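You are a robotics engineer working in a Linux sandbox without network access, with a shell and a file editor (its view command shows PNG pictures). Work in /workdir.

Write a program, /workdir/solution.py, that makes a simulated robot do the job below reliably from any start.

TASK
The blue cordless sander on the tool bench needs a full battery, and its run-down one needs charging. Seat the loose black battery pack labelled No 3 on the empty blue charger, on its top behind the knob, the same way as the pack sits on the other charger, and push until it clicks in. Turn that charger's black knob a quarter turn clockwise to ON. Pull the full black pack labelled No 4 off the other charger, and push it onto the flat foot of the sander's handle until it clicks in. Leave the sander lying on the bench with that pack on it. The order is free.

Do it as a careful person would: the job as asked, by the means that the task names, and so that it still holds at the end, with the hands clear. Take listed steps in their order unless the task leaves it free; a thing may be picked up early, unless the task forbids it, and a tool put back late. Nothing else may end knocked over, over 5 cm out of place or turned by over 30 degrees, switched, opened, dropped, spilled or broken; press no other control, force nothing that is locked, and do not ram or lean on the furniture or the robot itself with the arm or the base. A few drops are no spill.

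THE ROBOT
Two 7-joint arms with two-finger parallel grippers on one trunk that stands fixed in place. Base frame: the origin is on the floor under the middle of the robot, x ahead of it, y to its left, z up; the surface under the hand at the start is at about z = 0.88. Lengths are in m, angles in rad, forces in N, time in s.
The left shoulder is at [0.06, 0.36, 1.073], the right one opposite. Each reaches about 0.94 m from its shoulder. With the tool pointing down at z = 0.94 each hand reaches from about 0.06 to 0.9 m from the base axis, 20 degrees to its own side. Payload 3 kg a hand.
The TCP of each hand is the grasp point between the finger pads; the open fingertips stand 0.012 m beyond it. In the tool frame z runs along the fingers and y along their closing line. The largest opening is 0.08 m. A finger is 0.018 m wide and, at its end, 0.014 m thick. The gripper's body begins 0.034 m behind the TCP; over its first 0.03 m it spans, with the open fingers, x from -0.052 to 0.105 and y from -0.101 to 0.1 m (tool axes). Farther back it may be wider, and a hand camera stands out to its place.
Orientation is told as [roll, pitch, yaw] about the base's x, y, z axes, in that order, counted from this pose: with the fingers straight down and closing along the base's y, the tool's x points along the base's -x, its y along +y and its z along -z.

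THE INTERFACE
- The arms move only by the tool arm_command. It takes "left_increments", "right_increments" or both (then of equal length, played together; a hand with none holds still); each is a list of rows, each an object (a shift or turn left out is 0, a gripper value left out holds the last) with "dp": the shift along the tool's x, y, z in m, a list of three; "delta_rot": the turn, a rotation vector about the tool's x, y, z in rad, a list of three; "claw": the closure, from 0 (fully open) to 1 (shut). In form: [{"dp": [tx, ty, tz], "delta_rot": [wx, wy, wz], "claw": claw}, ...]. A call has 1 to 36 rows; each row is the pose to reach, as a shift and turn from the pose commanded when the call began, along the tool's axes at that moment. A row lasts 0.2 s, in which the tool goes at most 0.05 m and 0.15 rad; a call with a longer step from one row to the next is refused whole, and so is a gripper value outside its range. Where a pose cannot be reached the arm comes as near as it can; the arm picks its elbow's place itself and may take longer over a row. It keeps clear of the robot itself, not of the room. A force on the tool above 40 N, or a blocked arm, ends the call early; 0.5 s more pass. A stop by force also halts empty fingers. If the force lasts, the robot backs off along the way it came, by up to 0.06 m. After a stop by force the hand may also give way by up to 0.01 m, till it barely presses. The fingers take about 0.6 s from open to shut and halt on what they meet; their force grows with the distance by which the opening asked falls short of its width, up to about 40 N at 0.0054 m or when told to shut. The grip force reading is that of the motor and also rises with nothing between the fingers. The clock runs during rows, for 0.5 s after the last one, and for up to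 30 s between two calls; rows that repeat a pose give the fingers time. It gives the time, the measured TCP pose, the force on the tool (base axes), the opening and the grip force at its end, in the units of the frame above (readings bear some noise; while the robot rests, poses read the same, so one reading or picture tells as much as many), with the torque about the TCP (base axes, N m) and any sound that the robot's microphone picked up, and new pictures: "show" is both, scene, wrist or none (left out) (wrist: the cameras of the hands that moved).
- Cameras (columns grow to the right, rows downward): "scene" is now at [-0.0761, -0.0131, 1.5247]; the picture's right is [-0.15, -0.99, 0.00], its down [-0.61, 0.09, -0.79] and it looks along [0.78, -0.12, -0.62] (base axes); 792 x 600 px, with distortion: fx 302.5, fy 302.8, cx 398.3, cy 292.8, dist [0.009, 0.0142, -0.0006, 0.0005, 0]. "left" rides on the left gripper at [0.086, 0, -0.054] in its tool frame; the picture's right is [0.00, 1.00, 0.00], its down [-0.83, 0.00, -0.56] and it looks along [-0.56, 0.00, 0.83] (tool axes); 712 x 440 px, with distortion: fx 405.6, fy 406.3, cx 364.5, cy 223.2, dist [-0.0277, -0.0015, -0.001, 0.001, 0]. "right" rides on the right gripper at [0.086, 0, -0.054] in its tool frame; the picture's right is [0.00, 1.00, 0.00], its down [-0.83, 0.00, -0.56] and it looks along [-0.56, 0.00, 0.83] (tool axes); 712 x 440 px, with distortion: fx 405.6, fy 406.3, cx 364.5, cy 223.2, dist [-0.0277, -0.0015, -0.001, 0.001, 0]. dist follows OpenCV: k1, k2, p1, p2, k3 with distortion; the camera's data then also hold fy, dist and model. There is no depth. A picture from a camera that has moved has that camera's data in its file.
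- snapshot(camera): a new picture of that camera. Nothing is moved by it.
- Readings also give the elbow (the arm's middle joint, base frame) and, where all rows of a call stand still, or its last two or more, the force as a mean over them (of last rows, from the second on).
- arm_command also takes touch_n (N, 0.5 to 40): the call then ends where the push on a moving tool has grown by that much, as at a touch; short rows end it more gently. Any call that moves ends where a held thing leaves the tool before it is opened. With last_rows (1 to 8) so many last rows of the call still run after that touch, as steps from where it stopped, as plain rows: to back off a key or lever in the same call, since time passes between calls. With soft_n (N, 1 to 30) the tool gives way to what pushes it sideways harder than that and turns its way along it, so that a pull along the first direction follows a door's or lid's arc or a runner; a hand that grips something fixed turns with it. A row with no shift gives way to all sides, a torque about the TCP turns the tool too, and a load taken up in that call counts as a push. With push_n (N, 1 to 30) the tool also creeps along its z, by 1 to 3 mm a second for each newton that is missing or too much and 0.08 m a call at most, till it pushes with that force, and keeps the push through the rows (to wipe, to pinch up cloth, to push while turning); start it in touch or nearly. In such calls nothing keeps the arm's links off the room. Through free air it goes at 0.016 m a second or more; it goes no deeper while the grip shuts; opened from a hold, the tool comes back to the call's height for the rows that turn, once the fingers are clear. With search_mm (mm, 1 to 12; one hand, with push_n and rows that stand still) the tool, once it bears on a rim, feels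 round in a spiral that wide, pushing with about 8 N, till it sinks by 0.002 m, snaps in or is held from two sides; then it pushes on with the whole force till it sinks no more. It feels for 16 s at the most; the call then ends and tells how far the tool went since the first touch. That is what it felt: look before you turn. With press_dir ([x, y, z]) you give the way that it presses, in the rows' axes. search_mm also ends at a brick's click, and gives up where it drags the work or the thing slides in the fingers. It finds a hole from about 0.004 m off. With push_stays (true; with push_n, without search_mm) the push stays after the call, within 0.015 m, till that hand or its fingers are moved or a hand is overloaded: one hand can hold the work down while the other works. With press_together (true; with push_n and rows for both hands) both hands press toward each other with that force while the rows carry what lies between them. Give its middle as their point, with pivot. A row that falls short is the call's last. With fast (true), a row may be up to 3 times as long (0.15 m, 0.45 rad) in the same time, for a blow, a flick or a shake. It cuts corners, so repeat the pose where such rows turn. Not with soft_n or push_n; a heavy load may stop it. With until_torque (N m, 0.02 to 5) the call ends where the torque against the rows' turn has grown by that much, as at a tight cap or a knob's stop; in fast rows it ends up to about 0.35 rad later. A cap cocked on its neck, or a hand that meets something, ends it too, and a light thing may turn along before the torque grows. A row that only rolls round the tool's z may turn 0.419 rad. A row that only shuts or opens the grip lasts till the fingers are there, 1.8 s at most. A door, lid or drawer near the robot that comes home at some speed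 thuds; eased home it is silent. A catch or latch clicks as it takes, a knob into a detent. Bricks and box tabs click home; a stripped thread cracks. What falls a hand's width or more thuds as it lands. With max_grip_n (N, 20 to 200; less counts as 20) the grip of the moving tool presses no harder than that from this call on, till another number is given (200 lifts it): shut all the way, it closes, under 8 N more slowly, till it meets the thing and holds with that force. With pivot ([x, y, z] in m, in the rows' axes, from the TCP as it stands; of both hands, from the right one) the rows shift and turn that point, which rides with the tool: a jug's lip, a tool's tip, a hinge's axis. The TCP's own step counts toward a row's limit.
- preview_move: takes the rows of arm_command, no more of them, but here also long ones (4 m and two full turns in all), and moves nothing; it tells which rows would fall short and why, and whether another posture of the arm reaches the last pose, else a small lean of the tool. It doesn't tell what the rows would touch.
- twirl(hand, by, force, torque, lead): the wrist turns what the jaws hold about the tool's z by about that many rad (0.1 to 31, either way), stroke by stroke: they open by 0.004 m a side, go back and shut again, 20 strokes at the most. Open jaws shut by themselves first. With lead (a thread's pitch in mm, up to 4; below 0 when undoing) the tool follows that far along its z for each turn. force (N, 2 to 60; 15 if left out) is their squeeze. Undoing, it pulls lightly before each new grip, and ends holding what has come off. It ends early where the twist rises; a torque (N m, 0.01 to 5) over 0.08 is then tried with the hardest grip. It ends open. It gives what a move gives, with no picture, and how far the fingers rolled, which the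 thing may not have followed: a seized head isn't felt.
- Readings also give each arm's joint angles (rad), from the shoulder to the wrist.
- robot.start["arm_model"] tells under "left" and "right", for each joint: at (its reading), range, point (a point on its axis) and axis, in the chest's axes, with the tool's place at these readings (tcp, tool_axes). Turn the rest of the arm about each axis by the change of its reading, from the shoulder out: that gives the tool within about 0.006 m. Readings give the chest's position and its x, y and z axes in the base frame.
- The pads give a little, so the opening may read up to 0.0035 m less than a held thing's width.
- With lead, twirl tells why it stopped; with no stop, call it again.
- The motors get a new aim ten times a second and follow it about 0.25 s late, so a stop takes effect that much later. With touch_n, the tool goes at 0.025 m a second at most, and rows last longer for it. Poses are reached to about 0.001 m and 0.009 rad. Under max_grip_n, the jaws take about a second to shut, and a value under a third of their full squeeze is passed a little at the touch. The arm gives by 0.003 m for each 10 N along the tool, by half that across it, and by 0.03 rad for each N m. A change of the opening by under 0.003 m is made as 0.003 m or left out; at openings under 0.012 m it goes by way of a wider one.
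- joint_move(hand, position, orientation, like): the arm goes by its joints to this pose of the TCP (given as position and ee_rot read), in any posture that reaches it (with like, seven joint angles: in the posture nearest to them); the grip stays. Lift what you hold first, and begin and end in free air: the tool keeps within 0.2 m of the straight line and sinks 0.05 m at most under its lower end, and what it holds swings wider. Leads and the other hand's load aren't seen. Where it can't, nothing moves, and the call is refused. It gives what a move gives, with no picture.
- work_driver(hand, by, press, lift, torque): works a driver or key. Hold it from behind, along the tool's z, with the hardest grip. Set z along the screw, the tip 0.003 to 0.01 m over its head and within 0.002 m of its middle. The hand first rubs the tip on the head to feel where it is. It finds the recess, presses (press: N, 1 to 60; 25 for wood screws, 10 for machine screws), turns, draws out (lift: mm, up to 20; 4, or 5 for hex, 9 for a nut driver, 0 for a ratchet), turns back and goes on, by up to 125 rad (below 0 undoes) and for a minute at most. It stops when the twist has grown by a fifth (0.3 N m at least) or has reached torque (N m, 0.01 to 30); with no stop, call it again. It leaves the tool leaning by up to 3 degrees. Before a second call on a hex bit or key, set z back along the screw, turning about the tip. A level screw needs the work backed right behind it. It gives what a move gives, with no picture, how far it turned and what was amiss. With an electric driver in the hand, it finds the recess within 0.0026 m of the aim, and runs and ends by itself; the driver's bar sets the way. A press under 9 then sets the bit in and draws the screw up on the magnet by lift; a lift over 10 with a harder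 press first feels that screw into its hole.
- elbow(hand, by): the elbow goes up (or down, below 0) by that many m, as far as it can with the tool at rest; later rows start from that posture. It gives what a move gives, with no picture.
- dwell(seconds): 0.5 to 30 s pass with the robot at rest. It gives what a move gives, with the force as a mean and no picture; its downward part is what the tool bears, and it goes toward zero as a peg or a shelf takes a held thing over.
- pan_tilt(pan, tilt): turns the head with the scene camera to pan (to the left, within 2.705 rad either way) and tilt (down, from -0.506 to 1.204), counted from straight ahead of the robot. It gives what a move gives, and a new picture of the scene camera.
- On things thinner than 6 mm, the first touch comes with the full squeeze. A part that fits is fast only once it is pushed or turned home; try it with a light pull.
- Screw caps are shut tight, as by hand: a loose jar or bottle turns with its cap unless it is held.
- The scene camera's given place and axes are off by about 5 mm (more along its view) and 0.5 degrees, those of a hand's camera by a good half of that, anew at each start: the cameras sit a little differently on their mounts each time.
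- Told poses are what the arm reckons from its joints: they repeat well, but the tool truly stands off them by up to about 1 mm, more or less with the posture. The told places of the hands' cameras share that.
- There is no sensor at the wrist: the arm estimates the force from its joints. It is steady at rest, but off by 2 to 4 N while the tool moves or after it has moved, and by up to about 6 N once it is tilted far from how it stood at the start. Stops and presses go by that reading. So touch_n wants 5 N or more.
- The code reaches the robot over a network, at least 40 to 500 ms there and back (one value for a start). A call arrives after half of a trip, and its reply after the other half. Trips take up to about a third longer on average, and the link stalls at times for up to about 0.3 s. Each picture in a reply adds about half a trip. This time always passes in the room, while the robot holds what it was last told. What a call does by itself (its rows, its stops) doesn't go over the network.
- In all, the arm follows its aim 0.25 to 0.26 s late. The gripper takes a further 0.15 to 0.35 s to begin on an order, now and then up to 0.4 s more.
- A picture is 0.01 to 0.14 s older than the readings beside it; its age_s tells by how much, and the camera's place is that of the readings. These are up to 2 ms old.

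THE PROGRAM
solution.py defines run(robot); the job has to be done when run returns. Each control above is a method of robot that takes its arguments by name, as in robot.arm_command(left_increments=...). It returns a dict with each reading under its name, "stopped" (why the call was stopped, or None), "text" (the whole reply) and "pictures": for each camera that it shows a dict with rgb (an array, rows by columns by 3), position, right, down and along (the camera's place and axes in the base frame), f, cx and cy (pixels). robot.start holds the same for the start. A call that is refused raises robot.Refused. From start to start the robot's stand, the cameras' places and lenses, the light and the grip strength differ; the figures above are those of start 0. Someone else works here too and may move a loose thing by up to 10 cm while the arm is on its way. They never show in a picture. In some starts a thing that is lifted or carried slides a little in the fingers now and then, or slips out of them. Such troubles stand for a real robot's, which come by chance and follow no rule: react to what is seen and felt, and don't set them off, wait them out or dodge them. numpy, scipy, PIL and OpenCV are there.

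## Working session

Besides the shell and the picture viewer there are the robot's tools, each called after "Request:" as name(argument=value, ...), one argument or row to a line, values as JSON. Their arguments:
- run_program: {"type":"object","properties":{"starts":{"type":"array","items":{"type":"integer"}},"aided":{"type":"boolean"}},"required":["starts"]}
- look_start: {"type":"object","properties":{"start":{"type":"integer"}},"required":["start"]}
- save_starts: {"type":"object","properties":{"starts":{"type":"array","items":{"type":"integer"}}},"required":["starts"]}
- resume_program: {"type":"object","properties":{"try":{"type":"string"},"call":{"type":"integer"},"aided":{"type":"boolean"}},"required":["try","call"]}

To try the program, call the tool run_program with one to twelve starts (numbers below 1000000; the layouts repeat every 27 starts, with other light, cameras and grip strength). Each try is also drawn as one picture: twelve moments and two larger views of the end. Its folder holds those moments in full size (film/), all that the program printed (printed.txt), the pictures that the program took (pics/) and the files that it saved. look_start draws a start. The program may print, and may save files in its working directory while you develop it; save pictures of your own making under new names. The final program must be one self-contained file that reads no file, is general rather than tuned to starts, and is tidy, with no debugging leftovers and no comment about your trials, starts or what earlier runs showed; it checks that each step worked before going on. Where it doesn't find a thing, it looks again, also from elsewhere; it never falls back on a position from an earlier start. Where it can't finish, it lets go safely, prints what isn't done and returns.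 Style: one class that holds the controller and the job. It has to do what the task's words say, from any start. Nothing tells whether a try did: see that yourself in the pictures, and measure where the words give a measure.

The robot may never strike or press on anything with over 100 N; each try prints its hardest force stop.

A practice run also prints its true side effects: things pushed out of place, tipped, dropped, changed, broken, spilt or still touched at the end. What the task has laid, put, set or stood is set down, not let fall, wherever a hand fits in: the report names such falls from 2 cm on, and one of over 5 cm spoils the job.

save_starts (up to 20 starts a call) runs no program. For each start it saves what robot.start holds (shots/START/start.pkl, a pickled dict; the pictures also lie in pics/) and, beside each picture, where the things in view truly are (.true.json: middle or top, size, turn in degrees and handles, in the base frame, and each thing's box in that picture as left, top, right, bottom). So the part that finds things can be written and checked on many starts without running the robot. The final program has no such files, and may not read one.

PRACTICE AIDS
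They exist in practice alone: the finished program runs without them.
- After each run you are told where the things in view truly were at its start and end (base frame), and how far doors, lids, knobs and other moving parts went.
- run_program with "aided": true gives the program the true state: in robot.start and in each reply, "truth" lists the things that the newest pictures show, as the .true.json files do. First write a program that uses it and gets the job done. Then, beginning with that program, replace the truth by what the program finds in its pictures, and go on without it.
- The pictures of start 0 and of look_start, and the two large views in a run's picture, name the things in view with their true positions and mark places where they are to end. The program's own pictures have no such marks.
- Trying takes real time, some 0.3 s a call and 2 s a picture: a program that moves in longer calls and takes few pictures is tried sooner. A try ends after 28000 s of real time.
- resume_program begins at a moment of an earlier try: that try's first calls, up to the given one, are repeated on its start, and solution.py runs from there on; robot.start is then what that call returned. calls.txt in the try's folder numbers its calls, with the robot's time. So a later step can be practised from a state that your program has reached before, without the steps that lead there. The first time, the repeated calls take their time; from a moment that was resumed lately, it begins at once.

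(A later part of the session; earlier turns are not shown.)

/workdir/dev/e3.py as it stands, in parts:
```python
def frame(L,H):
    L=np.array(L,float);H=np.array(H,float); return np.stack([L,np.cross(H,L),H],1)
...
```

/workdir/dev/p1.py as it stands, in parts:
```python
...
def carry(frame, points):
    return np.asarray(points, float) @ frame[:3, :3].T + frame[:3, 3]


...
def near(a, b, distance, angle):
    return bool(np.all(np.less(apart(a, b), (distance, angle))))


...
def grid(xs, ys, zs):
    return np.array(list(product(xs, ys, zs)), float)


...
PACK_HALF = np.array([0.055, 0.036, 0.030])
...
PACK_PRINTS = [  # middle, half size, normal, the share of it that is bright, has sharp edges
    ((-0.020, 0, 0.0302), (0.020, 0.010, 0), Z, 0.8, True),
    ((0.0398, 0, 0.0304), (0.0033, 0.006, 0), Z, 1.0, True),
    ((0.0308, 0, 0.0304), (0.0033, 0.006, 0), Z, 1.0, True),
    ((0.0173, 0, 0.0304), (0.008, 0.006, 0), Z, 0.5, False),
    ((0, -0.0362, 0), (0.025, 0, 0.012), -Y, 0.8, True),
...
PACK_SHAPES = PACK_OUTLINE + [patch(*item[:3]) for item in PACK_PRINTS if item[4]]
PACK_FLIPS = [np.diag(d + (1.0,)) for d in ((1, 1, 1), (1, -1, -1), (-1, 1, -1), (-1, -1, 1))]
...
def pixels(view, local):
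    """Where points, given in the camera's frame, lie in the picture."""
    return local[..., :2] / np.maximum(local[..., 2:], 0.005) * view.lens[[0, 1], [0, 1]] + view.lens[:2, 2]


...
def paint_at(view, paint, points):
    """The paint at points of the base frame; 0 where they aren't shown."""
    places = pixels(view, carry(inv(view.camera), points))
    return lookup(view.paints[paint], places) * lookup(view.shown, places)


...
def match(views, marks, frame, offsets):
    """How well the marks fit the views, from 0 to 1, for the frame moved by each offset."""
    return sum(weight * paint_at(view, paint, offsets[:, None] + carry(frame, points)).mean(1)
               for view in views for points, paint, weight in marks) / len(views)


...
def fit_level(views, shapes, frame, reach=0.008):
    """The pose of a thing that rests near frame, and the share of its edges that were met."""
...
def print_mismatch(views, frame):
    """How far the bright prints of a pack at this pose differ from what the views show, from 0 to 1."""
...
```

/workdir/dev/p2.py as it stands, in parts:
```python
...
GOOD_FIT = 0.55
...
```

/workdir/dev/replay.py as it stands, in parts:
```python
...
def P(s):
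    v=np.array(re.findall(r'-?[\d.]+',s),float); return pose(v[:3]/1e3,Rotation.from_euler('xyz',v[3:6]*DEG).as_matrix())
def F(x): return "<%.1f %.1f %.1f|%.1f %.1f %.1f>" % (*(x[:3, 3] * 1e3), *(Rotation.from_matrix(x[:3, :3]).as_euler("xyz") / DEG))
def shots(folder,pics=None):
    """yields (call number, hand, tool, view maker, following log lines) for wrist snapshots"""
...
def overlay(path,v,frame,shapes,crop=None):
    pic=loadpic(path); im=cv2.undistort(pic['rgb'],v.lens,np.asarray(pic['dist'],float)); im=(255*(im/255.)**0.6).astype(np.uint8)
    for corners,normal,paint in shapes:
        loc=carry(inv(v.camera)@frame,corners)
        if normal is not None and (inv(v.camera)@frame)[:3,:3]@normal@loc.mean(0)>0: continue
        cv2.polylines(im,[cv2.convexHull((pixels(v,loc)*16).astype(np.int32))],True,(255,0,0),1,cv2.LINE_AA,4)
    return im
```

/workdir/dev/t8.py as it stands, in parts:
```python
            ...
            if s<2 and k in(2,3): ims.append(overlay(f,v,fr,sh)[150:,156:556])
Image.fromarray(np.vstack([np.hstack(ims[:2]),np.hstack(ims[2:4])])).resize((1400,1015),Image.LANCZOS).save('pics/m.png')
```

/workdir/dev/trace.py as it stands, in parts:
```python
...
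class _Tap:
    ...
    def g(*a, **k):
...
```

Request:
run_program(
  starts=[4,5,6,7,8,9,10,11,12,13,14,15],
  aided=true,
)

```text
start 4: the program ran to its end; ended at 894 s after 412 calls; force stops 0; side effects: orbital was pushed out of place; picture: runs/016_start4/film.png
truly, at the start (base frame, m): right battery charger middle [0.75, 0.07, 1.055], turned -90.0 degrees; right battery charger switch middle [0.54, 0.035, 0.945], turned to 0.0 degrees (shut 0.0, open 90.0); left battery charger middle [0.75, 0.33, 1.055], turned -90.0 degrees; cordless sander middle [0.528, -0.29, 0.916], turned -90.0 degrees
truly, at the end (base frame, m): right battery charger middle [0.75, 0.07, 1.055], turned -90.0 degrees; right battery charger switch middle [0.54, 0.035, 0.945], turned to 90.0 degrees (shut 0.0, open 90.0); left battery charger middle [0.75, 0.33, 1.055], turned -90.0 degrees; cordless sander middle [0.61, -0.37, 0.916], turned -105.0 degrees; left battery charger switch middle [0.54, 0.295, 0.945], turned to 90.0 degrees (shut 0.0, open 90.0); cordless sander trigger middle [0.598, -0.389, 0.916], slid to -0.0 (shut 0.0, open 0.006); reveal board middle [0.46, -0.73, 0.891], turned -88.0 degrees
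truly, parts that move: right battery charger switch turns from 0 (shut) to 90 (open) degrees: 0 at the start, 0 to 90 on the way, 90 at the end; left battery charger switch turns from 0 (shut) to 90 (open) degrees: 90 at the start, 90 to 90 on the way, 90 at the end; cordless sander trigger slides from 0 (shut) to 6 (open) mm: -0 at the start, -0 to -0 on the way, -0 at the end; drivers drawer slides from 0 (shut) to 337 (open) mm: 0 at the start, 0 to 0 on the way, 0 at the end; spanners drawer slides from 0 (shut) to 337 (open) mm: 0 at the start, 0 to 0 on the way, 0 at the end; first screw cabinet drawer slides from 0 (shut) to 120 (open) mm: -0 at the start, -0 to -0 on the way, -0 at the end; second screw cabinet drawer slides from 0 (shut) to 120 (open) mm: 0 at the start, 0 to 0 on the way, 0 at the end; seventh screw cabinet drawer slides from 0 (shut) to 120 (open) mm: 0 at the start, 0 to 0 on the way, 0 at the end
fit_sander: the pack does not hold on the sander
fit_sander: the pack does not hold on the sander
fit_sander: the pack does not hold on the sander
Not done: pack No 4 onto the sander

start 5: the program ran to its end; ended at 398 s after 188 calls; force stops 0; side effects: none; picture: runs/016_start5/film.png
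truly, at the start (base frame, m): right battery charger middle [0.75, 0.02, 1.055], turned -90.0 degrees; right battery charger switch middle [0.54, -0.015, 0.945], turned to 0.0 degrees (shut 0.0, open 90.0); left battery charger middle [0.75, 0.28, 1.055], turned -90.0 degrees; cordless sander middle [0.528, -0.34, 0.916], turned -90.0 degrees; left battery charger switch middle [0.54, 0.245, 0.945], turned to 90.0 degrees (shut 0.0, open 90.0)
truly, at the end (base frame, m): right battery charger middle [0.75, 0.02, 1.055], turned -90.0 degrees; right battery charger switch middle [0.54, -0.015, 0.945], turned to 90.0 degrees (shut 0.0, open 90.0); left battery charger middle [0.75, 0.28, 1.055], turned -90.0 degrees; cordless sander middle [0.526, -0.337, 0.916], turned -88.0 degrees; battery pack middle [0.385, -0.391, 0.916], turned -88.0 degrees; cordless sander trigger middle [0.521, -0.359, 0.916], slid to -0.0 (shut 0.0, open 0.006)
truly, parts that move: right battery charger switch turns from 0 (shut) to 90 (open) degrees: 0 at the start, 0 to 90 on the way, 90 at the end; left battery charger switch turns from 0 (shut) to 90 (open) degrees: 90 at the start, 90 to 90 on the way, 90 at the end; cordless sander trigger slides from 0 (shut) to 6 (open) mm: -0 at the start, -0 to -0 on the way, -0 at the end; drivers drawer slides from 0 (shut) to 337 (open) mm: 0 at the start, 0 to 0 on the way, 0 at the end; spanners drawer slides from 0 (shut) to 337 (open) mm: 0 at the start, 0 to 0 on the way, 0 at the end
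The job is done.

start 6: the program ran to its end; ended at 355 s after 185 calls; force stops 0; side effects: none; picture: runs/016_start6/film.png
truly, at the start (base frame, m): right battery charger middle [0.75, -0.03, 1.055], turned -90.0 degrees; right battery charger switch middle [0.54, -0.065, 0.945], turned to 0.0 degrees (shut 0.0, open 90.0); left battery charger middle [0.75, 0.23, 1.055], turned -90.0 degrees; cordless sander middle [0.528, -0.39, 0.916], turned -90.0 degrees
truly, at the end (base frame, m): right battery charger middle [0.75, -0.03, 1.055], turned -90.0 degrees; right battery charger switch middle [0.54, -0.065, 0.945], turned to 90.0 degrees (shut 0.0, open 90.0); left battery charger middle [0.75, 0.23, 1.055], turned -90.0 degrees; cordless sander middle [0.528, -0.392, 0.916], turned -90.0 degrees; battery pack middle [0.385, -0.442, 0.916], turned -90.0 degrees; cordless sander trigger middle [0.522, -0.413, 0.916], slid to -0.0 (shut 0.0, open 0.006)
truly, parts that move: right battery charger switch turns from 0 (shut) to 90 (open) degrees: 0 at the start, 0 to 90 on the way, 90 at the end; cordless sander trigger slides from 0 (shut) to 6 (open) mm: -0 at the start, -0 to -0 on the way, -0 at the end; left battery charger switch turns from 0 (shut) to 90 (open) degrees: 90 at the start, 90 to 90 on the way, 90 at the end; drivers drawer slides from 0 (shut) to 337 (open) mm: 0 at the start, 0 to 0 on the way, 0 at the end; spanners drawer slides from 0 (shut) to 337 (open) mm: 0 at the start, 0 to 0 on the way, 0 at the end
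The job is done.

start 7: the program ran to its end; ended at 403 s after 185 calls; force stops 0; side effects: none; picture: runs/016_start7/film.png
truly, at the start (base frame, m): right battery charger middle [0.75, 0.07, 1.055], turned -90.0 degrees; right battery charger switch middle [0.54, 0.035, 0.945], turned to 0.0 degrees (shut 0.0, open 90.0); left battery charger middle [0.75, 0.33, 1.055], turned -90.0 degrees; cordless sander middle [0.528, -0.29, 0.916], turned -90.0 degrees
truly, at the end (base frame, m): right battery charger middle [0.75, 0.07, 1.055], turned -90.0 degrees; right battery charger switch middle [0.54, 0.035, 0.945], turned to 90.0 degrees (shut 0.0, open 90.0); left battery charger middle [0.75, 0.33, 1.055], turned -90.0 degrees; cordless sander middle [0.53, -0.293, 0.916], turned -92.0 degrees; battery pack middle [0.386, -0.339, 0.916], turned -92.0 degrees; left battery charger switch middle [0.54, 0.295, 0.945], turned to 90.0 degrees (shut 0.0, open 90.0); cordless sander trigger middle [0.524, -0.314, 0.916], slid to -0.0 (shut 0.0, open 0.006)
truly, parts that move: right battery charger switch turns from 0 (shut) to 90 (open) degrees: 0 at the start, 0 to 90 on the way, 90 at the end; left battery charger switch turns from 0 (shut) to 90 (open) degrees: 90 at the start, 90 to 90 on the way, 90 at the end; cordless sander trigger slides from 0 (shut) to 6 (open) mm: -0 at the start, -0 to -0 on the way, -0 at the end; drivers drawer slides from 0 (shut) to 337 (open) mm: 0 at the start, 0 to 0 on the way, 0 at the end; spanners drawer slides from 0 (shut) to 337 (open) mm: 0 at the start, 0 to 0 on the way, 0 at the end
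The job is done.

start 8: the program ran to its end; ended at 444 s after 215 calls; force stops 0; side effects: none; picture: runs/016_start8/film.png
truly, at the start (base frame, m): right battery charger middle [0.75, 0.02, 1.055], turned -90.0 degrees; right battery charger switch middle [0.54, -0.015, 0.945], turned to 0.0 degrees (shut 0.0, open 90.0); left battery charger middle [0.75, 0.28, 1.055], turned -90.0 degrees; cordless sander middle [0.528, -0.34, 0.916], turned -90.0 degrees
truly, at the end (base frame, m): right battery charger middle [0.75, 0.02, 1.055], turned -90.0 degrees; right battery charger switch middle [0.54, -0.015, 0.945], turned to 90.0 degrees (shut 0.0, open 90.0); left battery charger middle [0.75, 0.28, 1.055], turned -90.0 degrees; cordless sander middle [0.529, -0.344, 0.916], turned -92.0 degrees; battery pack middle [0.385, -0.389, 0.916], turned -92.0 degrees; cordless sander trigger middle [0.523, -0.364, 0.916], slid to -0.0 (shut 0.0, open 0.006)
truly, parts that move: right battery charger switch turns from 0 (shut) to 90 (open) degrees: 0 at the start, 0 to 90 on the way, 90 at the end; cordless sander trigger slides from 0 (shut) to 6 (open) mm: -0 at the start, -0 to -0 on the way, -0 at the end; left battery charger switch turns from 0 (shut) to 90 (open) degrees: 90 at the start, 90 to 90 on the way, 90 at the end; drivers drawer slides from 0 (shut) to 337 (open) mm: 0 at the start, 0 to 0 on the way, 0 at the end; spanners drawer slides from 0 (shut) to 337 (open) mm: 0 at the start, 0 to 0 on the way, 0 at the end
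The job is done.

start 9: the program ran to its end; ended at 1336 s after 530 calls; force stops 0; side effects: orbital was pushed out of place; picture: runs/016_start9/film.png
truly, at the start (base frame, m): right battery charger middle [0.75, -0.03, 1.055], turned -90.0 degrees; right battery charger switch middle [0.54, -0.065, 0.945], turned to 0.0 degrees (shut 0.0, open 90.0); left battery charger middle [0.75, 0.23, 1.055], turned -90.0 degrees; cordless sander middle [0.528, -0.39, 0.916], turned -90.0 degrees; left battery charger switch middle [0.54, 0.195, 0.945], turned to 90.0 degrees (shut 0.0, open 90.0); battery pack middle [0.63, 0.23, 0.96], turned -90.0 degrees
truly, at the end (base frame, m): right battery charger middle [0.75, -0.03, 1.055], turned -90.0 degrees; right battery charger switch middle [0.54, -0.065, 0.945], turned to 90.0 degrees (shut 0.0, open 90.0); left battery charger middle [0.75, 0.23, 1.055], turned -90.0 degrees; cordless sander middle [0.612, -0.427, 0.916], turned -104.0 degrees; battery pack middle [0.461, -0.442, 0.916], turned -104.0 degrees; cordless sander trigger middle [0.601, -0.446, 0.916], slid to -0.0 (shut 0.0, open 0.006)
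truly, parts that move: right battery charger switch turns from 0 (shut) to 90 (open) degrees: 0 at the start, 0 to 90 on the way, 90 at the end; left battery charger switch turns from 0 (shut) to 90 (open) degrees: 90 at the start, 90 to 90 on the way, 90 at the end; cordless sander trigger slides from 0 (shut) to 6 (open) mm: -0 at the start, -0 to -0 on the way, -0 at the end; drivers drawer slides from 0 (shut) to 337 (open) mm: 0 at the start, 0 to 0 on the way, 0 at the end; spanners drawer slides from 0 (shut) to 337 (open) mm: 0 at the start, 0 to 0 on the way, 0 at the end; first screw cabinet drawer slides from 0 (shut) to 120 (open) mm: -0 at the start, -0 to -0 on the way, -0 at the end; second screw cabinet drawer slides from 0 (shut) to 120 (open) mm: 0 at the start, 0 to 0 on the way, 0 at the end; seventh screw cabinet drawer slides from 0 (shut) to 120 (open) mm: 0 at the start, 0 to 0 on the way, 0 at the end
fit_sander: the pack does not hold on the sander
fit_sander: the pack does not hold on the sander
fit_sander: the pack does not hold on the sander
Not done: pack No 4 onto the sander

start 10: the program ran to its end; ended at 424 s after 187 calls; force stops 0; side effects: none; picture: runs/016_start10/film.png
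truly, at the start (base frame, m): right battery charger middle [0.75, 0.07, 1.055], turned -90.0 degrees; right battery charger switch middle [0.54, 0.035, 0.945], turned to 0.0 degrees (shut 0.0, open 90.0); left battery charger middle [0.75, 0.33, 1.055], turned -90.0 degrees; cordless sander middle [0.528, -0.29, 0.916], turned -90.0 degrees; left battery charger switch middle [0.54, 0.295, 0.945], turned to 90.0 degrees (shut 0.0, open 90.0); battery pack middle [0.63, 0.33, 0.96], turned -90.0 degrees
truly, at the end (base frame, m): right battery charger middle [0.75, 0.07, 1.055], turned -90.0 degrees; right battery charger switch middle [0.54, 0.035, 0.945], turned to 90.0 degrees (shut 0.0, open 90.0); left battery charger middle [0.75, 0.33, 1.055], turned -90.0 degrees; cordless sander middle [0.531, -0.292, 0.916], turned -91.0 degrees; battery pack middle [0.388, -0.34, 0.916], turned -91.0 degrees; left battery charger switch middle [0.54, 0.295, 0.945], turned to 90.0 degrees (shut 0.0, open 90.0); cordless sander trigger middle [0.525, -0.313, 0.916], slid to -0.0 (shut 0.0, open 0.006); reveal board middle [0.46, -0.73, 0.891], turned -88.0 degrees
truly, parts that move: right battery charger switch turns from 0 (shut) to 90 (open) degrees: 0 at the start, 0 to 90 on the way, 90 at the end; left battery charger switch turns from 0 (shut) to 90 (open) degrees: 90 at the start, 90 to 90 on the way, 90 at the end; cordless sander trigger slides from 0 (shut) to 6 (open) mm: -0 at the start, -0 to -0 on the way, -0 at the end; drivers drawer slides from 0 (shut) to 337 (open) mm: 0 at the start, 0 to 0 on the way, 0 at the end; spanners drawer slides from 0 (shut) to 337 (open) mm: 0 at the start, 0 to 0 on the way, 0 at the end
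The job is done.

start 11: the program ran to its end; ended at 405 s after 182 calls; force stops 0; side effects: none; picture: runs/016_start11/film.png
truly, at the start (base frame, m): right battery charger middle [0.75, 0.02, 1.055], turned -90.0 degrees; right battery charger switch middle [0.54, -0.015, 0.945], turned to 0.0 degrees (shut 0.0, open 90.0); left battery charger middle [0.75, 0.28, 1.055], turned -90.0 degrees; cordless sander middle [0.528, -0.34, 0.916], turned -90.0 degrees
truly, at the end (base frame, m): right battery charger middle [0.75, 0.02, 1.055], turned -90.0 degrees; right battery charger switch middle [0.54, -0.015, 0.945], turned to 90.0 degrees (shut 0.0, open 90.0); left battery charger middle [0.75, 0.28, 1.055], turned -90.0 degrees; cordless sander middle [0.528, -0.342, 0.916], turned -91.0 degrees; battery pack middle [0.384, -0.388, 0.916], turned -91.0 degrees; cordless sander trigger middle [0.521, -0.362, 0.916], slid to -0.0 (shut 0.0, open 0.006)
truly, parts that move: right battery charger switch turns from 0 (shut) to 90 (open) degrees: 0 at the start, 0 to 90 on the way, 90 at the end; cordless sander trigger slides from 0 (shut) to 6 (open) mm: -0 at the start, -0 to -0 on the way, -0 at the end; left battery charger switch turns from 0 (shut) to 90 (open) degrees: 90 at the start, 90 to 90 on the way, 90 at the end; drivers drawer slides from 0 (shut) to 337 (open) mm: 0 at the start, 0 to 0 on the way, 0 at the end; spanners drawer slides from 0 (shut) to 337 (open) mm: 0 at the start, 0 to 0 on the way, 0 at the end
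The job is done.

start 12: the program ran to its end; ended at 406 s after 185 calls; force stops 0; side effects: none; picture: runs/016_start12/film.png
truly, at the start (base frame, m): right battery charger middle [0.75, -0.03, 1.055], turned -90.0 degrees; right battery charger switch middle [0.54, -0.065, 0.945], turned to 0.0 degrees (shut 0.0, open 90.0); left battery charger middle [0.75, 0.23, 1.055], turned -90.0 degrees; cordless sander middle [0.528, -0.39, 0.916], turned -90.0 degrees
truly, at the end (base frame, m): right battery charger middle [0.75, -0.03, 1.055], turned -90.0 degrees; right battery charger switch middle [0.54, -0.065, 0.945], turned to 90.0 degrees (shut 0.0, open 90.0); left battery charger middle [0.75, 0.23, 1.055], turned -90.0 degrees; cordless sander middle [0.528, -0.393, 0.916], turned -91.0 degrees; battery pack middle [0.384, -0.441, 0.916], turned -91.0 degrees; cordless sander trigger middle [0.522, -0.414, 0.916], slid to -0.0 (shut 0.0, open 0.006)
truly, parts that move: right battery charger switch turns from 0 (shut) to 90 (open) degrees: 0 at the start, 0 to 90 on the way, 90 at the end; cordless sander trigger slides from 0 (shut) to 6 (open) mm: -0 at the start, -0 to -0 on the way, -0 at the end; left battery charger switch turns from 0 (shut) to 90 (open) degrees: 90 at the start, 90 to 90 on the way, 90 at the end; drivers drawer slides from 0 (shut) to 337 (open) mm: 0 at the start, 0 to 0 on the way, 0 at the end; spanners drawer slides from 0 (shut) to 337 (open) mm: 0 at the start, 0 to 0 on the way, 0 at the end
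The job is done.

start 13: the program ran to its end; ended at 367 s after 197 calls; force stops 0; side effects: none; picture: runs/016_start13/film.png
truly, at the start (base frame, m): right battery charger middle [0.75, 0.07, 1.055], turned -90.0 degrees; right battery charger switch middle [0.54, 0.035, 0.945], turned to 0.0 degrees (shut 0.0, open 90.0); left battery charger middle [0.75, 0.33, 1.055], turned -90.0 degrees; cordless sander middle [0.528, -0.29, 0.916], turned -90.0 degrees
truly, at the end (base frame, m): right battery charger middle [0.75, 0.07, 1.055], turned -90.0 degrees; right battery charger switch middle [0.54, 0.035, 0.945], turned to 90.0 degrees (shut 0.0, open 90.0); left battery charger middle [0.75, 0.33, 1.055], turned -90.0 degrees; cordless sander middle [0.526, -0.233, 0.916], turned -87.0 degrees; battery pack middle [0.386, -0.289, 0.916], turned -87.0 degrees; left battery charger switch middle [0.54, 0.295, 0.945], turned to 90.0 degrees (shut 0.0, open 90.0); reveal board middle [0.46, -0.73, 0.891], turned -88.0 degrees
truly, parts that move: right battery charger switch turns from 0 (shut) to 90 (open) degrees: 0 at the start, 0 to 90 on the way, 90 at the end; left battery charger switch turns from 0 (shut) to 90 (open) degrees: 90 at the start, 90 to 90 on the way, 90 at the end; cordless sander trigger slides from 0 (shut) to 6 (open) mm: -0 at the start, -0 to -0 on the way, -0 at the end; drivers drawer slides from 0 (shut) to 337 (open) mm: 0 at the start, 0 to 0 on the way, 0 at the end; spanners drawer slides from 0 (shut) to 337 (open) mm: 0 at the start, 0 to 0 on the way, 0 at the end; first screw cabinet drawer slides from 0 (shut) to 120 (open) mm: -0 at the start, -0 to -0 on the way, -0 at the end
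The job is done.

start 14: the program ran to its end; ended at 388 s after 204 calls; force stops 0; side effects: none; picture: runs/016_start14/film.png
truly, at the start (base frame, m): right battery charger middle [0.75, 0.02, 1.055], turned -90.0 degrees; right battery charger switch middle [0.54, -0.015, 0.945], turned to 0.0 degrees (shut 0.0, open 90.0); left battery charger middle [0.75, 0.28, 1.055], turned -90.0 degrees; cordless sander middle [0.528, -0.34, 0.916], turned -90.0 degrees; left battery charger switch middle [0.54, 0.245, 0.945], turned to 90.0 degrees (shut 0.0, open 90.0); battery pack middle [0.63, 0.28, 0.96], turned -90.0 degrees
truly, at the end (base frame, m): right battery charger middle [0.75, 0.02, 1.055], turned -90.0 degrees; right battery charger switch middle [0.54, -0.015, 0.945], turned to 90.0 degrees (shut 0.0, open 90.0); left battery charger middle [0.75, 0.28, 1.055], turned -90.0 degrees; cordless sander middle [0.528, -0.34, 0.916], turned -91.0 degrees; battery pack middle [0.385, -0.388, 0.916], turned -91.0 degrees; cordless sander trigger middle [0.522, -0.361, 0.916], slid to -0.0 (shut 0.0, open 0.006)
truly, parts that move: right battery charger switch turns from 0 (shut) to 90 (open) degrees: 0 at the start, 0 to 90 on the way, 90 at the end; left battery charger switch turns from 0 (shut) to 90 (open) degrees: 90 at the start, 90 to 90 on the way, 90 at the end; cordless sander trigger slides from 0 (shut) to 6 (open) mm: -0 at the start, -0 to -0 on the way, -0 at the end; drivers drawer slides from 0 (shut) to 337 (open) mm: 0 at the start, 0 to 0 on the way, 0 at the end; spanners drawer slides from 0 (shut) to 337 (open) mm: 0 at the start, 0 to 0 on the way, 0 at the end
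The job is done.

start 15: the program ran to its end; ended at 959 s after 436 calls; force stops 0; side effects: none; picture: runs/016_start15/film.png
truly, at the start (base frame, m): right battery charger middle [0.75, -0.03, 1.055], turned -90.0 degrees; right battery charger switch middle [0.54, -0.065, 0.945], turned to 0.0 degrees (shut 0.0, open 90.0); left battery charger middle [0.75, 0.23, 1.055], turned -90.0 degrees; cordless sander middle [0.528, -0.39, 0.916], turned -90.0 degrees; left battery charger switch middle [0.54, 0.195, 0.945], turned to 90.0 degrees (shut 0.0, open 90.0)
truly, at the end (base frame, m): right battery charger middle [0.75, -0.03, 1.055], turned -90.0 degrees; right battery charger switch middle [0.54, -0.065, 0.945], turned to 90.0 degrees (shut 0.0, open 90.0); left battery charger middle [0.75, 0.23, 1.055], turned -90.0 degrees; cordless sander middle [0.562, -0.41, 0.916], turned -108.0 degrees; battery pack middle [0.411, -0.415, 0.916], turned -108.0 degrees; cordless sander trigger middle [0.55, -0.428, 0.916], slid to -0.0 (shut 0.0, open 0.006)
truly, parts that move: right battery charger switch turns from 0 (shut) to 90 (open) degrees: 0 at the start, 0 to 90 on the way, 90 at the end; left battery charger switch turns from 0 (shut) to 90 (open) degrees: 90 at the start, 90 to 90 on the way, 90 at the end; cordless sander trigger slides from 0 (shut) to 6 (open) mm: -0 at the start, -0 to -0 on the way, -0 at the end; drivers drawer slides from 0 (shut) to 337 (open) mm: 0 at the start, 0 to 0 on the way, 0 at the end; spanners drawer slides from 0 (shut) to 337 (open) mm: 0 at the start, 0 to 0 on the way, 0 at the end; first screw cabinet drawer slides from 0 (shut) to 120 (open) mm: -0 at the start, -0 to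 -0 on the way, -0 at the end; second screw cabinet drawer slides from 0 (shut) to 120 (open) mm: 0 at the start, 0 to 0 on the way, 0 at the end
fit_sander: the pack does not hold on the sander
fit_sander: the pack does not hold on the sander
The job is done.
```

```bash
cd /workdir; for s in 4 5 6 7 8 9 10 11 12 13 14 15; do mkdir -p data/r16/s$s; cp runs/016_start$s/log.txt runs/016_start$s/pics/* data/r16/s$s/ 2>/dev/null; done; cp solution.py dev/sol_r16.py; for s in 4 9 13 15; do echo == $s; grep -n -E "Tc\(|>hold_sander|=refit_sander|>slide_sander|>join|=join|>return_s|=pack_on|EXC|STOP" runs/016_start$s/log.txt | grep -v -E "TOUCH|until_torque" | sed -e "s/{'camera': '\(.\)[a-z]*'}/\1/; s/  */ /g" | cut -c1-110 | head -36; done
```

```text
== 4
5: #3 pan_ {'pan': 0,'tilt': 0.7} Tc(416 -340 916 y0 t90) Tb(630 330 960 y-90 t0)
43: =refit_sander True <415.4 -340.7 915.8|0.0 0.0 0.1> 
126: =refit_sander True <415.2 -340.8 915.8|0.0 0.0 0.1> 
133: =pack_on_sander False 
240: >hold_sander right
247: =refit_sander True <416.0 -339.4 915.8|0.0 0.0 -0.3> 
253: >join left
254: >slide_sander <397.3 -153.6 915.6|0.0 0.0 -75.0>,arr
258: #152 snap l Tc(398.7 -156.8 916 y-75 t90)
262: =join False 
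263: >return_sander False
265: >slide_sander <401.9 -173.0 914.9|-0.2 0.2 -74.5>,arr
267: >slide_sander <416.0 -339.4 915.8|0.0 0.0 -0.3>,arr
277: #161 snap r Tc(421.1 -339 916 y-1 t90)
279: =refit_sander True <420.0 -339.4 915.8|0.0 0.0 -0.9> 
285: =pack_on_sander False 
287: >hold_sander right
291: #167 snap r Tc(423.7 -386 916 y-7 t90)
292: =refit_sander False <420.0 -339.4 915.8|0.0 0.0 -0.9> 
299: =refit_sander True <423.8 -386.3 915.8|0.0 0.0 -6.8> 
303: =refit_sander True <424.8 -385.8 915.8|0.0 0.0 -7.2> 
309: >join left
310: >slide_sander <396.4 -150.7 915.8|0.0 0.0 -74.9>,arr
314: #182 snap l Tc(398.7 -154.8 916 y-75 t90)
318: =join False 
319: >return_sander False
321: >slide_sander <402.2 -170.0 914.0|-0.0 -0.5 -75.1>,arr
323: >slide_sander <424.8 -385.8 915.8|0.0 0.0 -7.2>,arr
332: #190 snap r Tc(428.1 -384.9 916 y-8 t90)
334: =refit_sander True <428.1 -385.8 915.8|0.0 0.0 -7.7> 
340: =pack_on_sander False 
342: >hold_sander right
346: =refit_sander True <428.8 -385.1 915.8|0.0 0.0 -8.0> 
352: >join left
353: >slide_sander <396.3 -150.8 915.8|0.0 0.0 -74.9>,arr
357: #203 snap l Tc(397.7 -155.8 916 y-75 t90)
== 9
5: #3 pan_ {'pan': 0,'tilt': 0.7} Tc(416 -440 916 y0 t90)
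43: =refit_sander True <417.2 -441.2 915.5|0.0 0.0 0.1> 
157: =refit_sander True <417.4 -441.2 915.5|0.0 0.0 0.0> 
164: =pack_on_sander False 
217: #126 arm_ r n20 t295 p[382.7,-124.1,1000.3] r[0.0,39.5,89.8] F[0.8,2.0,3.3] o22.1 q[62,-3,-14,133,-26,83,
315: #179 arm_ r n20 t422 p[392.9,-154.9,1005.7] r[0.4,-31.5,180.0] F[0.7,-0.2,2.8] o0.0 q[97,-14,-69,133,2,80
392: >hold_sander right
397: =refit_sander True <417.3 -440.3 915.5|0.0 0.0 -0.4> 
403: >join left
404: >slide_sander <398.6 -254.4 915.4|0.0 0.0 -75.0>,arr
409: #232 snap l Tc(399.7 -257.8 916 y-75 t90)
413: =join False 
414: >return_sander False
417: >slide_sander <405.0 -273.9 914.1|0.1 -0.4 -75.0>,arr
419: >slide_sander <417.3 -440.3 915.5|0.0 0.0 -0.4>,arr
429: #242 snap r Tc(423.1 -440 916 y-1 t90)
431: =refit_sander True <424.2 -440.7 915.5|0.0 0.0 -1.2> 
437: =pack_on_sander False 
439: >hold_sander right
444: =refit_sander True <424.4 -439.6 915.5|0.0 0.0 -1.7> 
450: >join left
451: >slide_sander <399.6 -253.3 915.5|0.0 0.0 -75.0>,arr
456: #257 snap l Tc(400.7 -256.8 916 y-75 t90)
460: =join False 
461: >return_sander False
464: >slide_sander <404.8 -273.4 914.7|-0.1 -0.2 -74.8>,arr
466: >slide_sander <424.4 -439.6 915.5|0.0 0.0 -1.7>,arr
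475: #266 snap r Tc(429.3 -440.1 916 y-2 t90)
477: =refit_sander True <430.8 -441.1 915.5|0.0 0.0 -2.0> 
483: =pack_on_sander False 
485: >hold_sander right
489: =refit_sander True <431.4 -440.1 915.5|0.0 0.0 -2.6> 
495: >join left
496: >slide_sander <399.5 -253.5 915.5|0.0 0.0 -75.0>,arr
505: =join False 
506: >return_sander False
== 13
5: #3 pan_ {'pan': 0,'tilt': 0.7} Tc(416 -340 916 y0 t90) Tb(630 330 960 y-90 t0)
43: =refit_sander True <417.0 -340.9 915.5|0.0 0.0 0.2> 
130: =refit_sander True <417.0 -340.8 915.5|0.0 0.0 0.2> 
137: =pack_on_sander False 
244: >hold_sander right
250: #146 snap r Tc(416.8 -288.8 916 y3 t90) Tb(385 -95 916 y-166 t90)
251: =refit_sander False <417.0 -340.8 915.5|0.0 0.0 0.2> 
258: =refit_sander True <417.8 -289.5 915.5|0.0 0.0 3.2> 
263: =refit_sander True <418.5 -288.3 915.5|0.0 0.0 2.7> 
269: >join left
270: >slide_sander <398.9 -154.0 915.3|0.0 0.0 -75.0>,arr
274: #162 snap l Tc(398.7 -153.8 916 y-75 t90)
277: =refit_sander True <397.6 -154.2 915.5|-0.0 -0.2 -74.9> 
280: #165 snap l Tc(394.7 -133.8 916 y-75 t90)
283: =refit_sander True <394.6 -134.7 915.5|0.0 0.0 -75.4> 
308: =join True 
309: >return_sander True
311: >slide_sander <418.5 -288.3 915.5|0.0 0.0 2.7>,arr,pack No 4
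323: =refit_sander True <407.3 -290.3 915.5|0.0 0.0 2.2> 
329: =pack_on_sander True 
== 15
5: #3 pan_ {'pan': 0,'tilt': 0.7} Tc(416 -440 916 y0 t90)
43: =refit_sander True <415.9 -439.7 915.5|0.0 0.0 -0.1> 
127: =refit_sander True <416.1 -439.9 915.5|0.0 0.0 -0.0> 
134: =pack_on_sander False 
246: >hold_sander right
251: =refit_sander True <416.9 -439.1 915.5|0.0 0.0 -0.6> 
257: >join left
258: >slide_sander <405.3 -247.2 915.5|0.0 0.0 -61.3>,arr
263: #154 snap l Tc(405 -249.3 916 y-61 t90)
267: =join False 
268: >return_sander False
271: >slide_sander <414.9 -264.5 914.7|0.2 0.2 -61.2>,arr
273: >slide_sander <416.9 -439.1 915.5|0.0 0.0 -0.6>,arr
282: #163 snap r Tc(418.1 -439 916 y-1 t90)
284: =refit_sander True <418.6 -438.5 915.5|0.0 0.0 -1.4> 
290: =pack_on_sander False 
292: >hold_sander right
296: =refit_sander True <419.2 -437.8 915.5|0.0 0.0 -1.9> 
302: >join left
303: >slide_sander <405.2 -247.2 915.5|0.0 0.0 -61.4>,arr
308: #177 snap l Tc(407.3 -248.6 916 y-62 t90)
311: =refit_sander True <406.5 -249.7 915.5|0.0 0.1 -60.0> 
314: #180 snap l Tc(395.6 -232.9 917 y-63 t90)
318: =join False 
319: >return_sander False
322: >slide_sander <404.2 -249.7 915.5|0.0 0.0 -61.7>,arr
324: >slide_sander <419.2 -437.8 915.5|0.0 0.0 -1.9>,arr
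333: #189 snap r Tc(419.8 -437.1 916 y-4 t90)
335: =refit_sander True <420.5 -436.3 915.5|0.0 0.0 -4.2> 
341: =pack_on_sander False 
343: >hold_sander right
347: =refit_sander True <421.2 -435.3 915.5|0.0 0.0 -4.9> 
353: >join left
354: >slide_sander <405.2 -247.3 915.5|0.0 0.0 -61.3>,arr
359: #203 snap l Tc(406 -249.3 916 y-61 t90)
363: =join False 
```

```bash
cd /workdir; for s in 4 9 15; do echo == $s; grep -A5 ">line_up" runs/016_start$s/log.txt | grep -E "fit_pack|accept" | head -6 | cut -c1-100; done; echo; for s in 5 6 7 8 10 11 12 13 14; do echo -n "$s: "; sed -n '/>line_up/,/=join/p' runs/016_start$s/log.txt | grep -o "fit_pack (....." | cut -c11- | tr '\n' ' '; sed -n '/>line_up/,/=join/p' runs/016_start$s/log.txt | grep -B1 "heard: snap" | grep -o "F\[[^]]*\]" | tr '\n' ' '; grep -c ">push_on" runs/016_start$s/log.txt; done
cat > dev/t11.py <<'E'
from replay import *
from PIL import Image
ims=[]
for s in (4,9,15,5):
    txt=open('data/r16/s%d/log.txt'%s).read().split('\n'); i0=[i for i,l in enumerate(txt) if '>line_up' in l][0]
    for n,f,tool,make,lines in shots('data/r16/s%d'%s):
        if txt.index(lines[0])>i0:
            v=make(); pack=P(re.findall(r'<.*?>',lines[1])[0]); fr,met=fit_level([v],PACK_SHAPES,pack)
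            print(s,F(pack),F(fr),met,print_mismatch([v],fr),[round(fit_level([v],[sh],fr,0.0015)[1],2) for sh in PACK_SHAPES])
            ims.append(overlay(f,v,fr,PACK_SHAPES)[40:330,180:550]); break
Image.fromarray(np.vstack([np.hstack(ims[:2]),np.hstack(ims[2:4])])).resize((1332,1044),Image.LANCZOS).save('pics/m.png')
E
python3 dev/t11.py
```

```text
== 4
    =fit_pack (0.537,<382.4 -95.3 915.1|-90.0 0.0 15.1>)  
    =accept_pack False <381.7 -95.7 915.6|-90.0 0.0 15.0> 
    =fit_pack (0.524,<382.5 -95.4 915.1|-90.0 0.0 15.1>)  
    =accept_pack False <380.8 -92.8 915.8|-90.0 0.0 15.1> 
    =fit_pack (0.542,<382.2 -95.5 914.9|-90.0 0.0 15.2>)  
    =accept_pack False <380.7 -92.8 915.8|-90.0 0.0 15.1> 
== 9
    =fit_pack (0.497,<383.3 -197.2 914.3|-90.0 0.0 15.3>)  
    =accept_pack False <383.1 -196.4 915.4|-90.0 0.0 15.0> 
    =fit_pack (0.503,<383.4 -197.0 914.1|-90.0 0.0 15.4>)  
    =accept_pack False <384.1 -195.3 915.5|-90.0 0.0 15.0> 
    =fit_pack (0.526,<383.4 -197.1 914.0|-90.0 0.0 15.1>)  
    =accept_pack False <384.0 -195.6 915.5|-90.0 0.0 15.0> 
== 15
    =fit_pack (0.532,<376.7 -198.6 913.5|-90.0 0.0 28.2>)  
    =accept_pack False <376.5 -194.6 915.5|-90.0 0.0 28.7> 
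    =fit_pack (0.575,<376.7 -198.6 913.2|-90.0 -0.0 28.3>)  
    =accept_pack True <376.7 -198.6 915.5|-90.0 -0.0 28.3> 
    =fit_pack (0.542,<376.6 -198.5 913.2|-90.0 0.0 28.2>)  
    =accept_pack False <376.4 -194.7 915.5|-90.0 0.0 28.7> 

5: 0.741 0.711 0.708 F[-11.4,19.3,0.2] F[-11.8,20.3,0.1] 1
6: 0.693 0.699 F[-10.4,20.1,2.1] F[-12.8,22.2,2.3] 1
7: 0.713 0.709 F[-6.0,19.2,-0.9] F[-7.8,22.8,-0.1] 1
8: 0.710 0.705 F[-5.5,21.9,0.3] F[-5.5,26.8,-0.6] 1
10: 0.727 0.742 F[-5.9,22.5,0.9] F[-6.8,25.7,1.9] 1
11: 0.740 0.674 F[-7.9,14.5,0.8] F[-7.4,17.5,0.2] 1
12: 0.737 0.698 F[-10.1,24.9,0.0] F[-11.0,24.1,2.0] 1
13: 0.581 0.568 F[-4.7,23.8,0.1] F[-4.7,24.7,-0.1] 1
14: 0.692 0.610 F[-14.6,24.0,2.2] F[-14.6,23.8,2.2] 1
4 <382.4 -95.3 915.1|-90.0 0.0 15.1> <382.5 -95.2 915.0|-90.0 0.0 15.1> 0.8524590163934426 0.15557204242174835 [1.0, 1.0, 0.0, 0.0, 1.0, 0.0]
9 <383.3 -197.2 914.3|-90.0 0.0 15.3> <383.3 -197.1 914.2|-90.0 0.0 15.3> 0.8770949720670391 0.1901332320929805 [0.99, 1.0, 0.0, 0.0, 0.87, 0.0]
15 <376.7 -198.6 913.5|-90.0 0.0 28.2> <376.8 -198.6 913.4|-90.0 0.0 28.2> 0.7215909090909091 0.09470007585651127 [0.99, 1.0, 0.0, 0.0, 0.87, 0.0]
5 <374.8 -149.1 914.5|-90.0 0.0 29.6> <374.9 -149.1 914.5|-90.0 0.0 29.6> 0.9016393442622951 0.08049014100500244 [0.99, 1.0, 0.0, 0.0, 0.87, 0.0]
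```

View /workdir/pics/m.png

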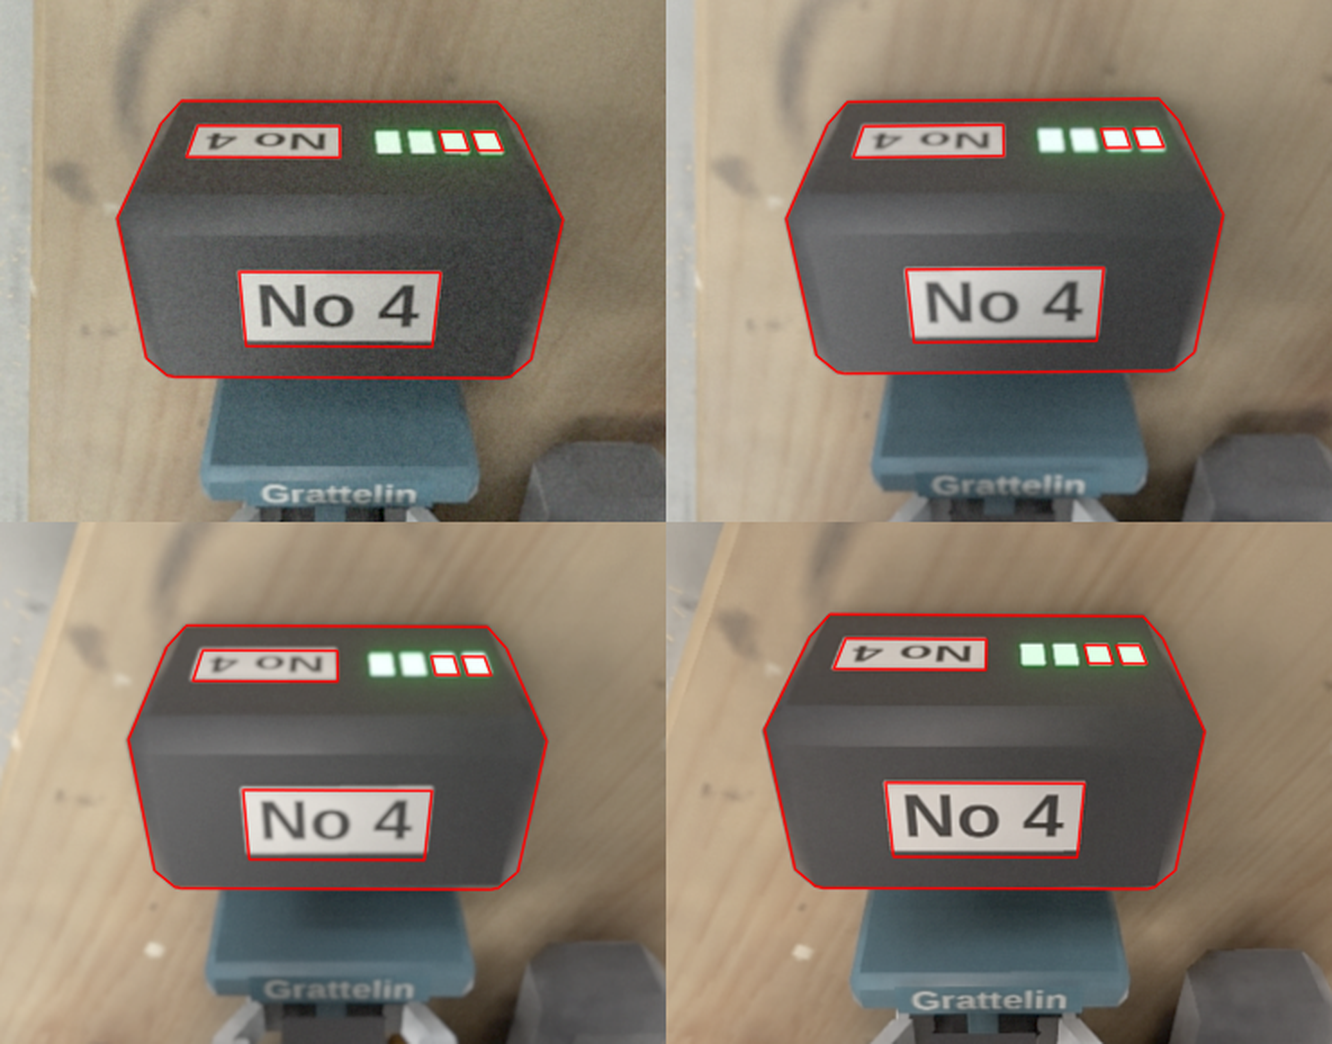

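```bash
cd /workdir
cat > dev/mkset.py <<'E'
from replay import *
import pickle
items=[]
for folder in sorted(glob.glob('data/r1[4-9]/s*')+glob.glob('data/r2?/s*')):
    txt=open(folder+'/log.txt').read().split('\n'); seen=[]
    mounts={}
    for n,f,tool,make,lines in shots(folder):
        blk=[]
        for l in lines[1:]+txt[txt.index(lines[0])+12:txt.index(lines[0])+16]:
            if re.match(r' *#',l): break
            blk.append(l)
        acc=[l for l in blk if '=accept_pack' in l]; fits=[l for l in blk if '=fit_pack' in l]
        if not acc: continue
        i=txt.index(lines[0]); ctx=[l.split()[0] for l in txt[:i] if re.match(r' *>(pick_up|find_pack|line_up)',l)][-1]
        if 'True' in acc[-1]: fr=P(re.findall(r'<.*?>',acc[-1])[0])
        elif ctx=='>line_up': fr=P(re.findall(r'<.*?>',fits[0])[0])
        else: print('skip',folder,n,ctx,[l.split()[1][:7] for l in fits]); continue
        if any(c==ctx and near(fr,o,0.004,0.1) and near(tool,t,0.02,0.1) for c,o,t in seen): continue
        seen.append((ctx,fr,tool))
        items.append((folder,n,ctx,fr))
pickle.dump(items,open('data/packset.pkl','wb')); print(len(items))
E
python3 dev/mkset.py; nproc
cat > dev/t12.py <<'E'
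from replay import *
import pickle
from multiprocessing import Pool
items=pickle.load(open('data/packset.pkl','rb'))
def work(folder):
    out=[]; want={n:(c,fr) for f,n,c,fr in items if f==folder}
    for n,f,tool,make,lines in shots(folder):
        if n in want:
            c,fr=want[n]; v=make(); g,met=fit_level([v],PACK_SHAPES,fr)
            up=int(abs(fr[2,:3]).argmax()); 
            out.append((c,up,folder[5:],n,met,[print_mismatch([v],g@fl) for fl in PACK_FLIPS],v.camera[2,2]))
    return out
if __name__=='__main__':
    res=sum(Pool(4).map(work,sorted({i[0] for i in items})),[])
    for key in sorted({r[:2] for r in res}):
        rs=[r for r in res if r[:2]==key]; met=np.array([r[4] for r in rs]); mm=np.array([r[5] for r in rs])
        print(key,len(rs),'met',np.percentile(met,[0,10,50]).round(2),'mm',np.percentile(mm[:,0],[50,90,100]).round(2),'margin',np.percentile(mm[:,1:].min(1)-mm[:,0],[0,10,50]).round(3),'score',np.percentile(met-2*mm[:,0],[0,10,50]).round(2))
    for r in sorted(res,key=lambda r:r[4]-2*r[5][0])[:14]: print(r[:4],round(r[4],2),np.round(r[5],2),round(r[6],2))
E
python3 dev/t12.py
```

```text
skip data/r15/s3 125 >pick_up ['(0.498,']
skip data/r15/s3 192 >find_pack ['(0.479,', '(-0.055', '(-0.361', '(-0.244']
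skip data/r15/s3 201 >find_pack ['(-0.059', '(0.475,', '(-0.248', '(-0.130']
skip data/r15/s3 210 >find_pack ['(-0.049', '(0.491,', '(-0.544', '(-0.268']
skip data/r16/s8 132 >pick_up ['(0.480,']
163
2
('>find_pack', 0) 5 met [0.93 0.93 0.94] mm [0.04 0.04 0.05] margin [0.244 0.244 0.261] score [0.84 0.84 0.88]
('>find_pack', 1) 18 met [0.75 0.76 0.81] mm [0.08 0.09 0.09] margin [-0.042 -0.041  0.035] score [0.59 0.6  0.7 ]
('>find_pack', 2) 42 met [0.76 0.84 0.86] mm [0.05 0.06 0.07] margin [0.118 0.122 0.129] score [0.65 0.7  0.76]
('>line_up', 1) 19 met [0.72 0.83 0.89] mm [0.09 0.15 0.19] margin [0.051 0.054 0.058] score [0.5  0.54 0.7 ]
('>pick_up', 0) 19 met [0.69 0.7  0.79] mm [0.06 0.07 0.07] margin [-0.011 -0.007 -0.003] score [0.56 0.57 0.67]
('>pick_up', 1) 1 met [0.8 0.8 0.8] mm [0.09 0.09 0.09] margin [-0.007 -0.007 -0.007] score [0.61 0.61 0.61]
('>pick_up', 2) 59 met [0.87 0.88 0.99] mm [0.06 0.08 0.1 ] margin [0.119 0.122 0.145] score [0.76 0.77 0.85]
('>line_up', 1, 'r16/s9', 232) 0.88 [0.19 0.36 0.25 0.32] -0.78
('>line_up', 1, 'r16/s15', 154) 0.72 [0.09 0.26 0.16 0.21] -0.77
('>line_up', 1, 'r16/s4', 152) 0.85 [0.16 0.32 0.22 0.28] -0.78
('>pick_up', 0, 'r15/s2', 125) 0.69 [0.06 0.2  0.06 0.2 ] -0.19
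('>pick_up', 0, 'r14/s2', 118) 0.7 [0.07 0.2  0.06 0.2 ] -0.19
('>pick_up', 0, 'r16/s5', 122) 0.69 [0.06 0.19 0.06 0.19] -0.19
('>line_up', 1, 'r16/s13', 162) 0.88 [0.15 0.31 0.21 0.28] -0.78
('>find_pack', 1, 'r16/s11', 179) 0.75 [0.08 0.25 0.12 0.21] -0.91
('>line_up', 1, 'r15/s3', 161) 0.78 [0.09 0.26 0.15 0.21] -0.77
('>find_pack', 1, 'r16/s15', 141) 0.75 [0.08 0.18 0.04 0.18] -0.91
('>find_pack', 1, 'r16/s9', 244) 0.78 [0.09 0.18 0.05 0.18] -0.91
('>find_pack', 1, 'r16/s5', 185) 0.76 [0.08 0.24 0.12 0.21] -0.91
('>find_pack', 1, 'r16/s14', 201) 0.77 [0.08 0.24 0.12 0.2 ] -0.91
('>find_pack', 1, 'r16/s10', 184) 0.77 [0.08 0.21 0.04 0.21] -0.91
```

```bash
cd /workdir; cat > dev/t13.py <<'E'
from replay import *
import pickle
from PIL import Image
items=pickle.load(open('data/packset.pkl','rb'))
rows=[]
for folder,num in (('data/r16/s9',232),('data/r16/s15',141),('data/r16/s10',184),('data/r15/s2',125)):
    fr=[i[3] for i in items if i[:2]==(folder,num)][0]
    for n,f,tool,make,lines in shots(folder):
        if n==num:
            view=make(); frame,met=fit_level([view],PACK_SHAPES,fr); tiles=[]
            c=pixels(view,carry(inv(view.camera)@frame,np.zeros((1,3))))[0].astype(int)
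            o=np.pad(overlay(f,view,frame,PACK_SHAPES),((200,200),(200,200),(0,0)))
            tiles.append(o[c[1]+80:c[1]+320,c[0]+50:c[0]+350])
            for axis,sign in product(range(3),(-1,1)):
                normal = sign * np.eye(3)[axis]; sight = view.camera[:3, 3] - carry(frame, normal * PACK_HALF)
                facing = frame[:3, :3] @ normal @ sight / norm(sight)
                if facing<0.2: continue
                ax=[[sign * half] if i == axis else np.arange(0.01 - half, half - 0.009, 0.001) for i, half in enumerate(PACK_HALF)]
                points=grid(*ax); shape=[len(a) for a in ax if len(a)>1]
                light = paint_at(view, "light", carry(frame, points)); 
                bright = expit((light - np.percentile(light[light>1], 25) - 0.4) / 0.06)
                expected = sum(share * np.all(abs(points - middle) < np.add(half, 0.001 * abs(face)), 1) for middle, half, face, share, _ in PACK_PRINTS)
                print(folder,num,axis,sign,'facing %.2f'%facing,np.percentile(light,[25,50,90,99]).round(2),'mm %.3f'%np.mean((bright-expected)**2))
                t=np.stack([bright,expected*1.0,bright*0],-1).reshape(*shape,3).transpose(1,0,2)
                t=cv2.resize((t*255).astype(np.uint8),None,fx=3,fy=3,interpolation=cv2.INTER_NEAREST); tiles.append(np.pad(t,((0,240-t.shape[0]),(0,300-t.shape[1]),(0,0)),constant_values=90))
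            while len(tiles)<4: tiles.append(tiles[0]*0)
            rows.append(np.hstack(tiles))
Image.fromarray(np.vstack(rows)).save('pics/m.png')
E
python3 dev/t13.py
```

```text
data/r16/s9 232 1 -1 facing 0.80 [2.9  3.38 4.23 4.4 ] mm 0.235
data/r16/s9 232 2 1 facing 0.41 [3.07 3.1  4.25 4.6 ] mm 0.094
data/r16/s15 141 1 -1 facing 0.89 [3.21 3.33 4.44 4.48] mm 0.082
data/r16/s10 184 1 -1 facing 0.88 [3.3  3.36 4.5  4.54] mm 0.061
data/r15/s2 125 1 -1 facing 0.87 [2.87 2.91 4.12 4.15] mm 0.054
```

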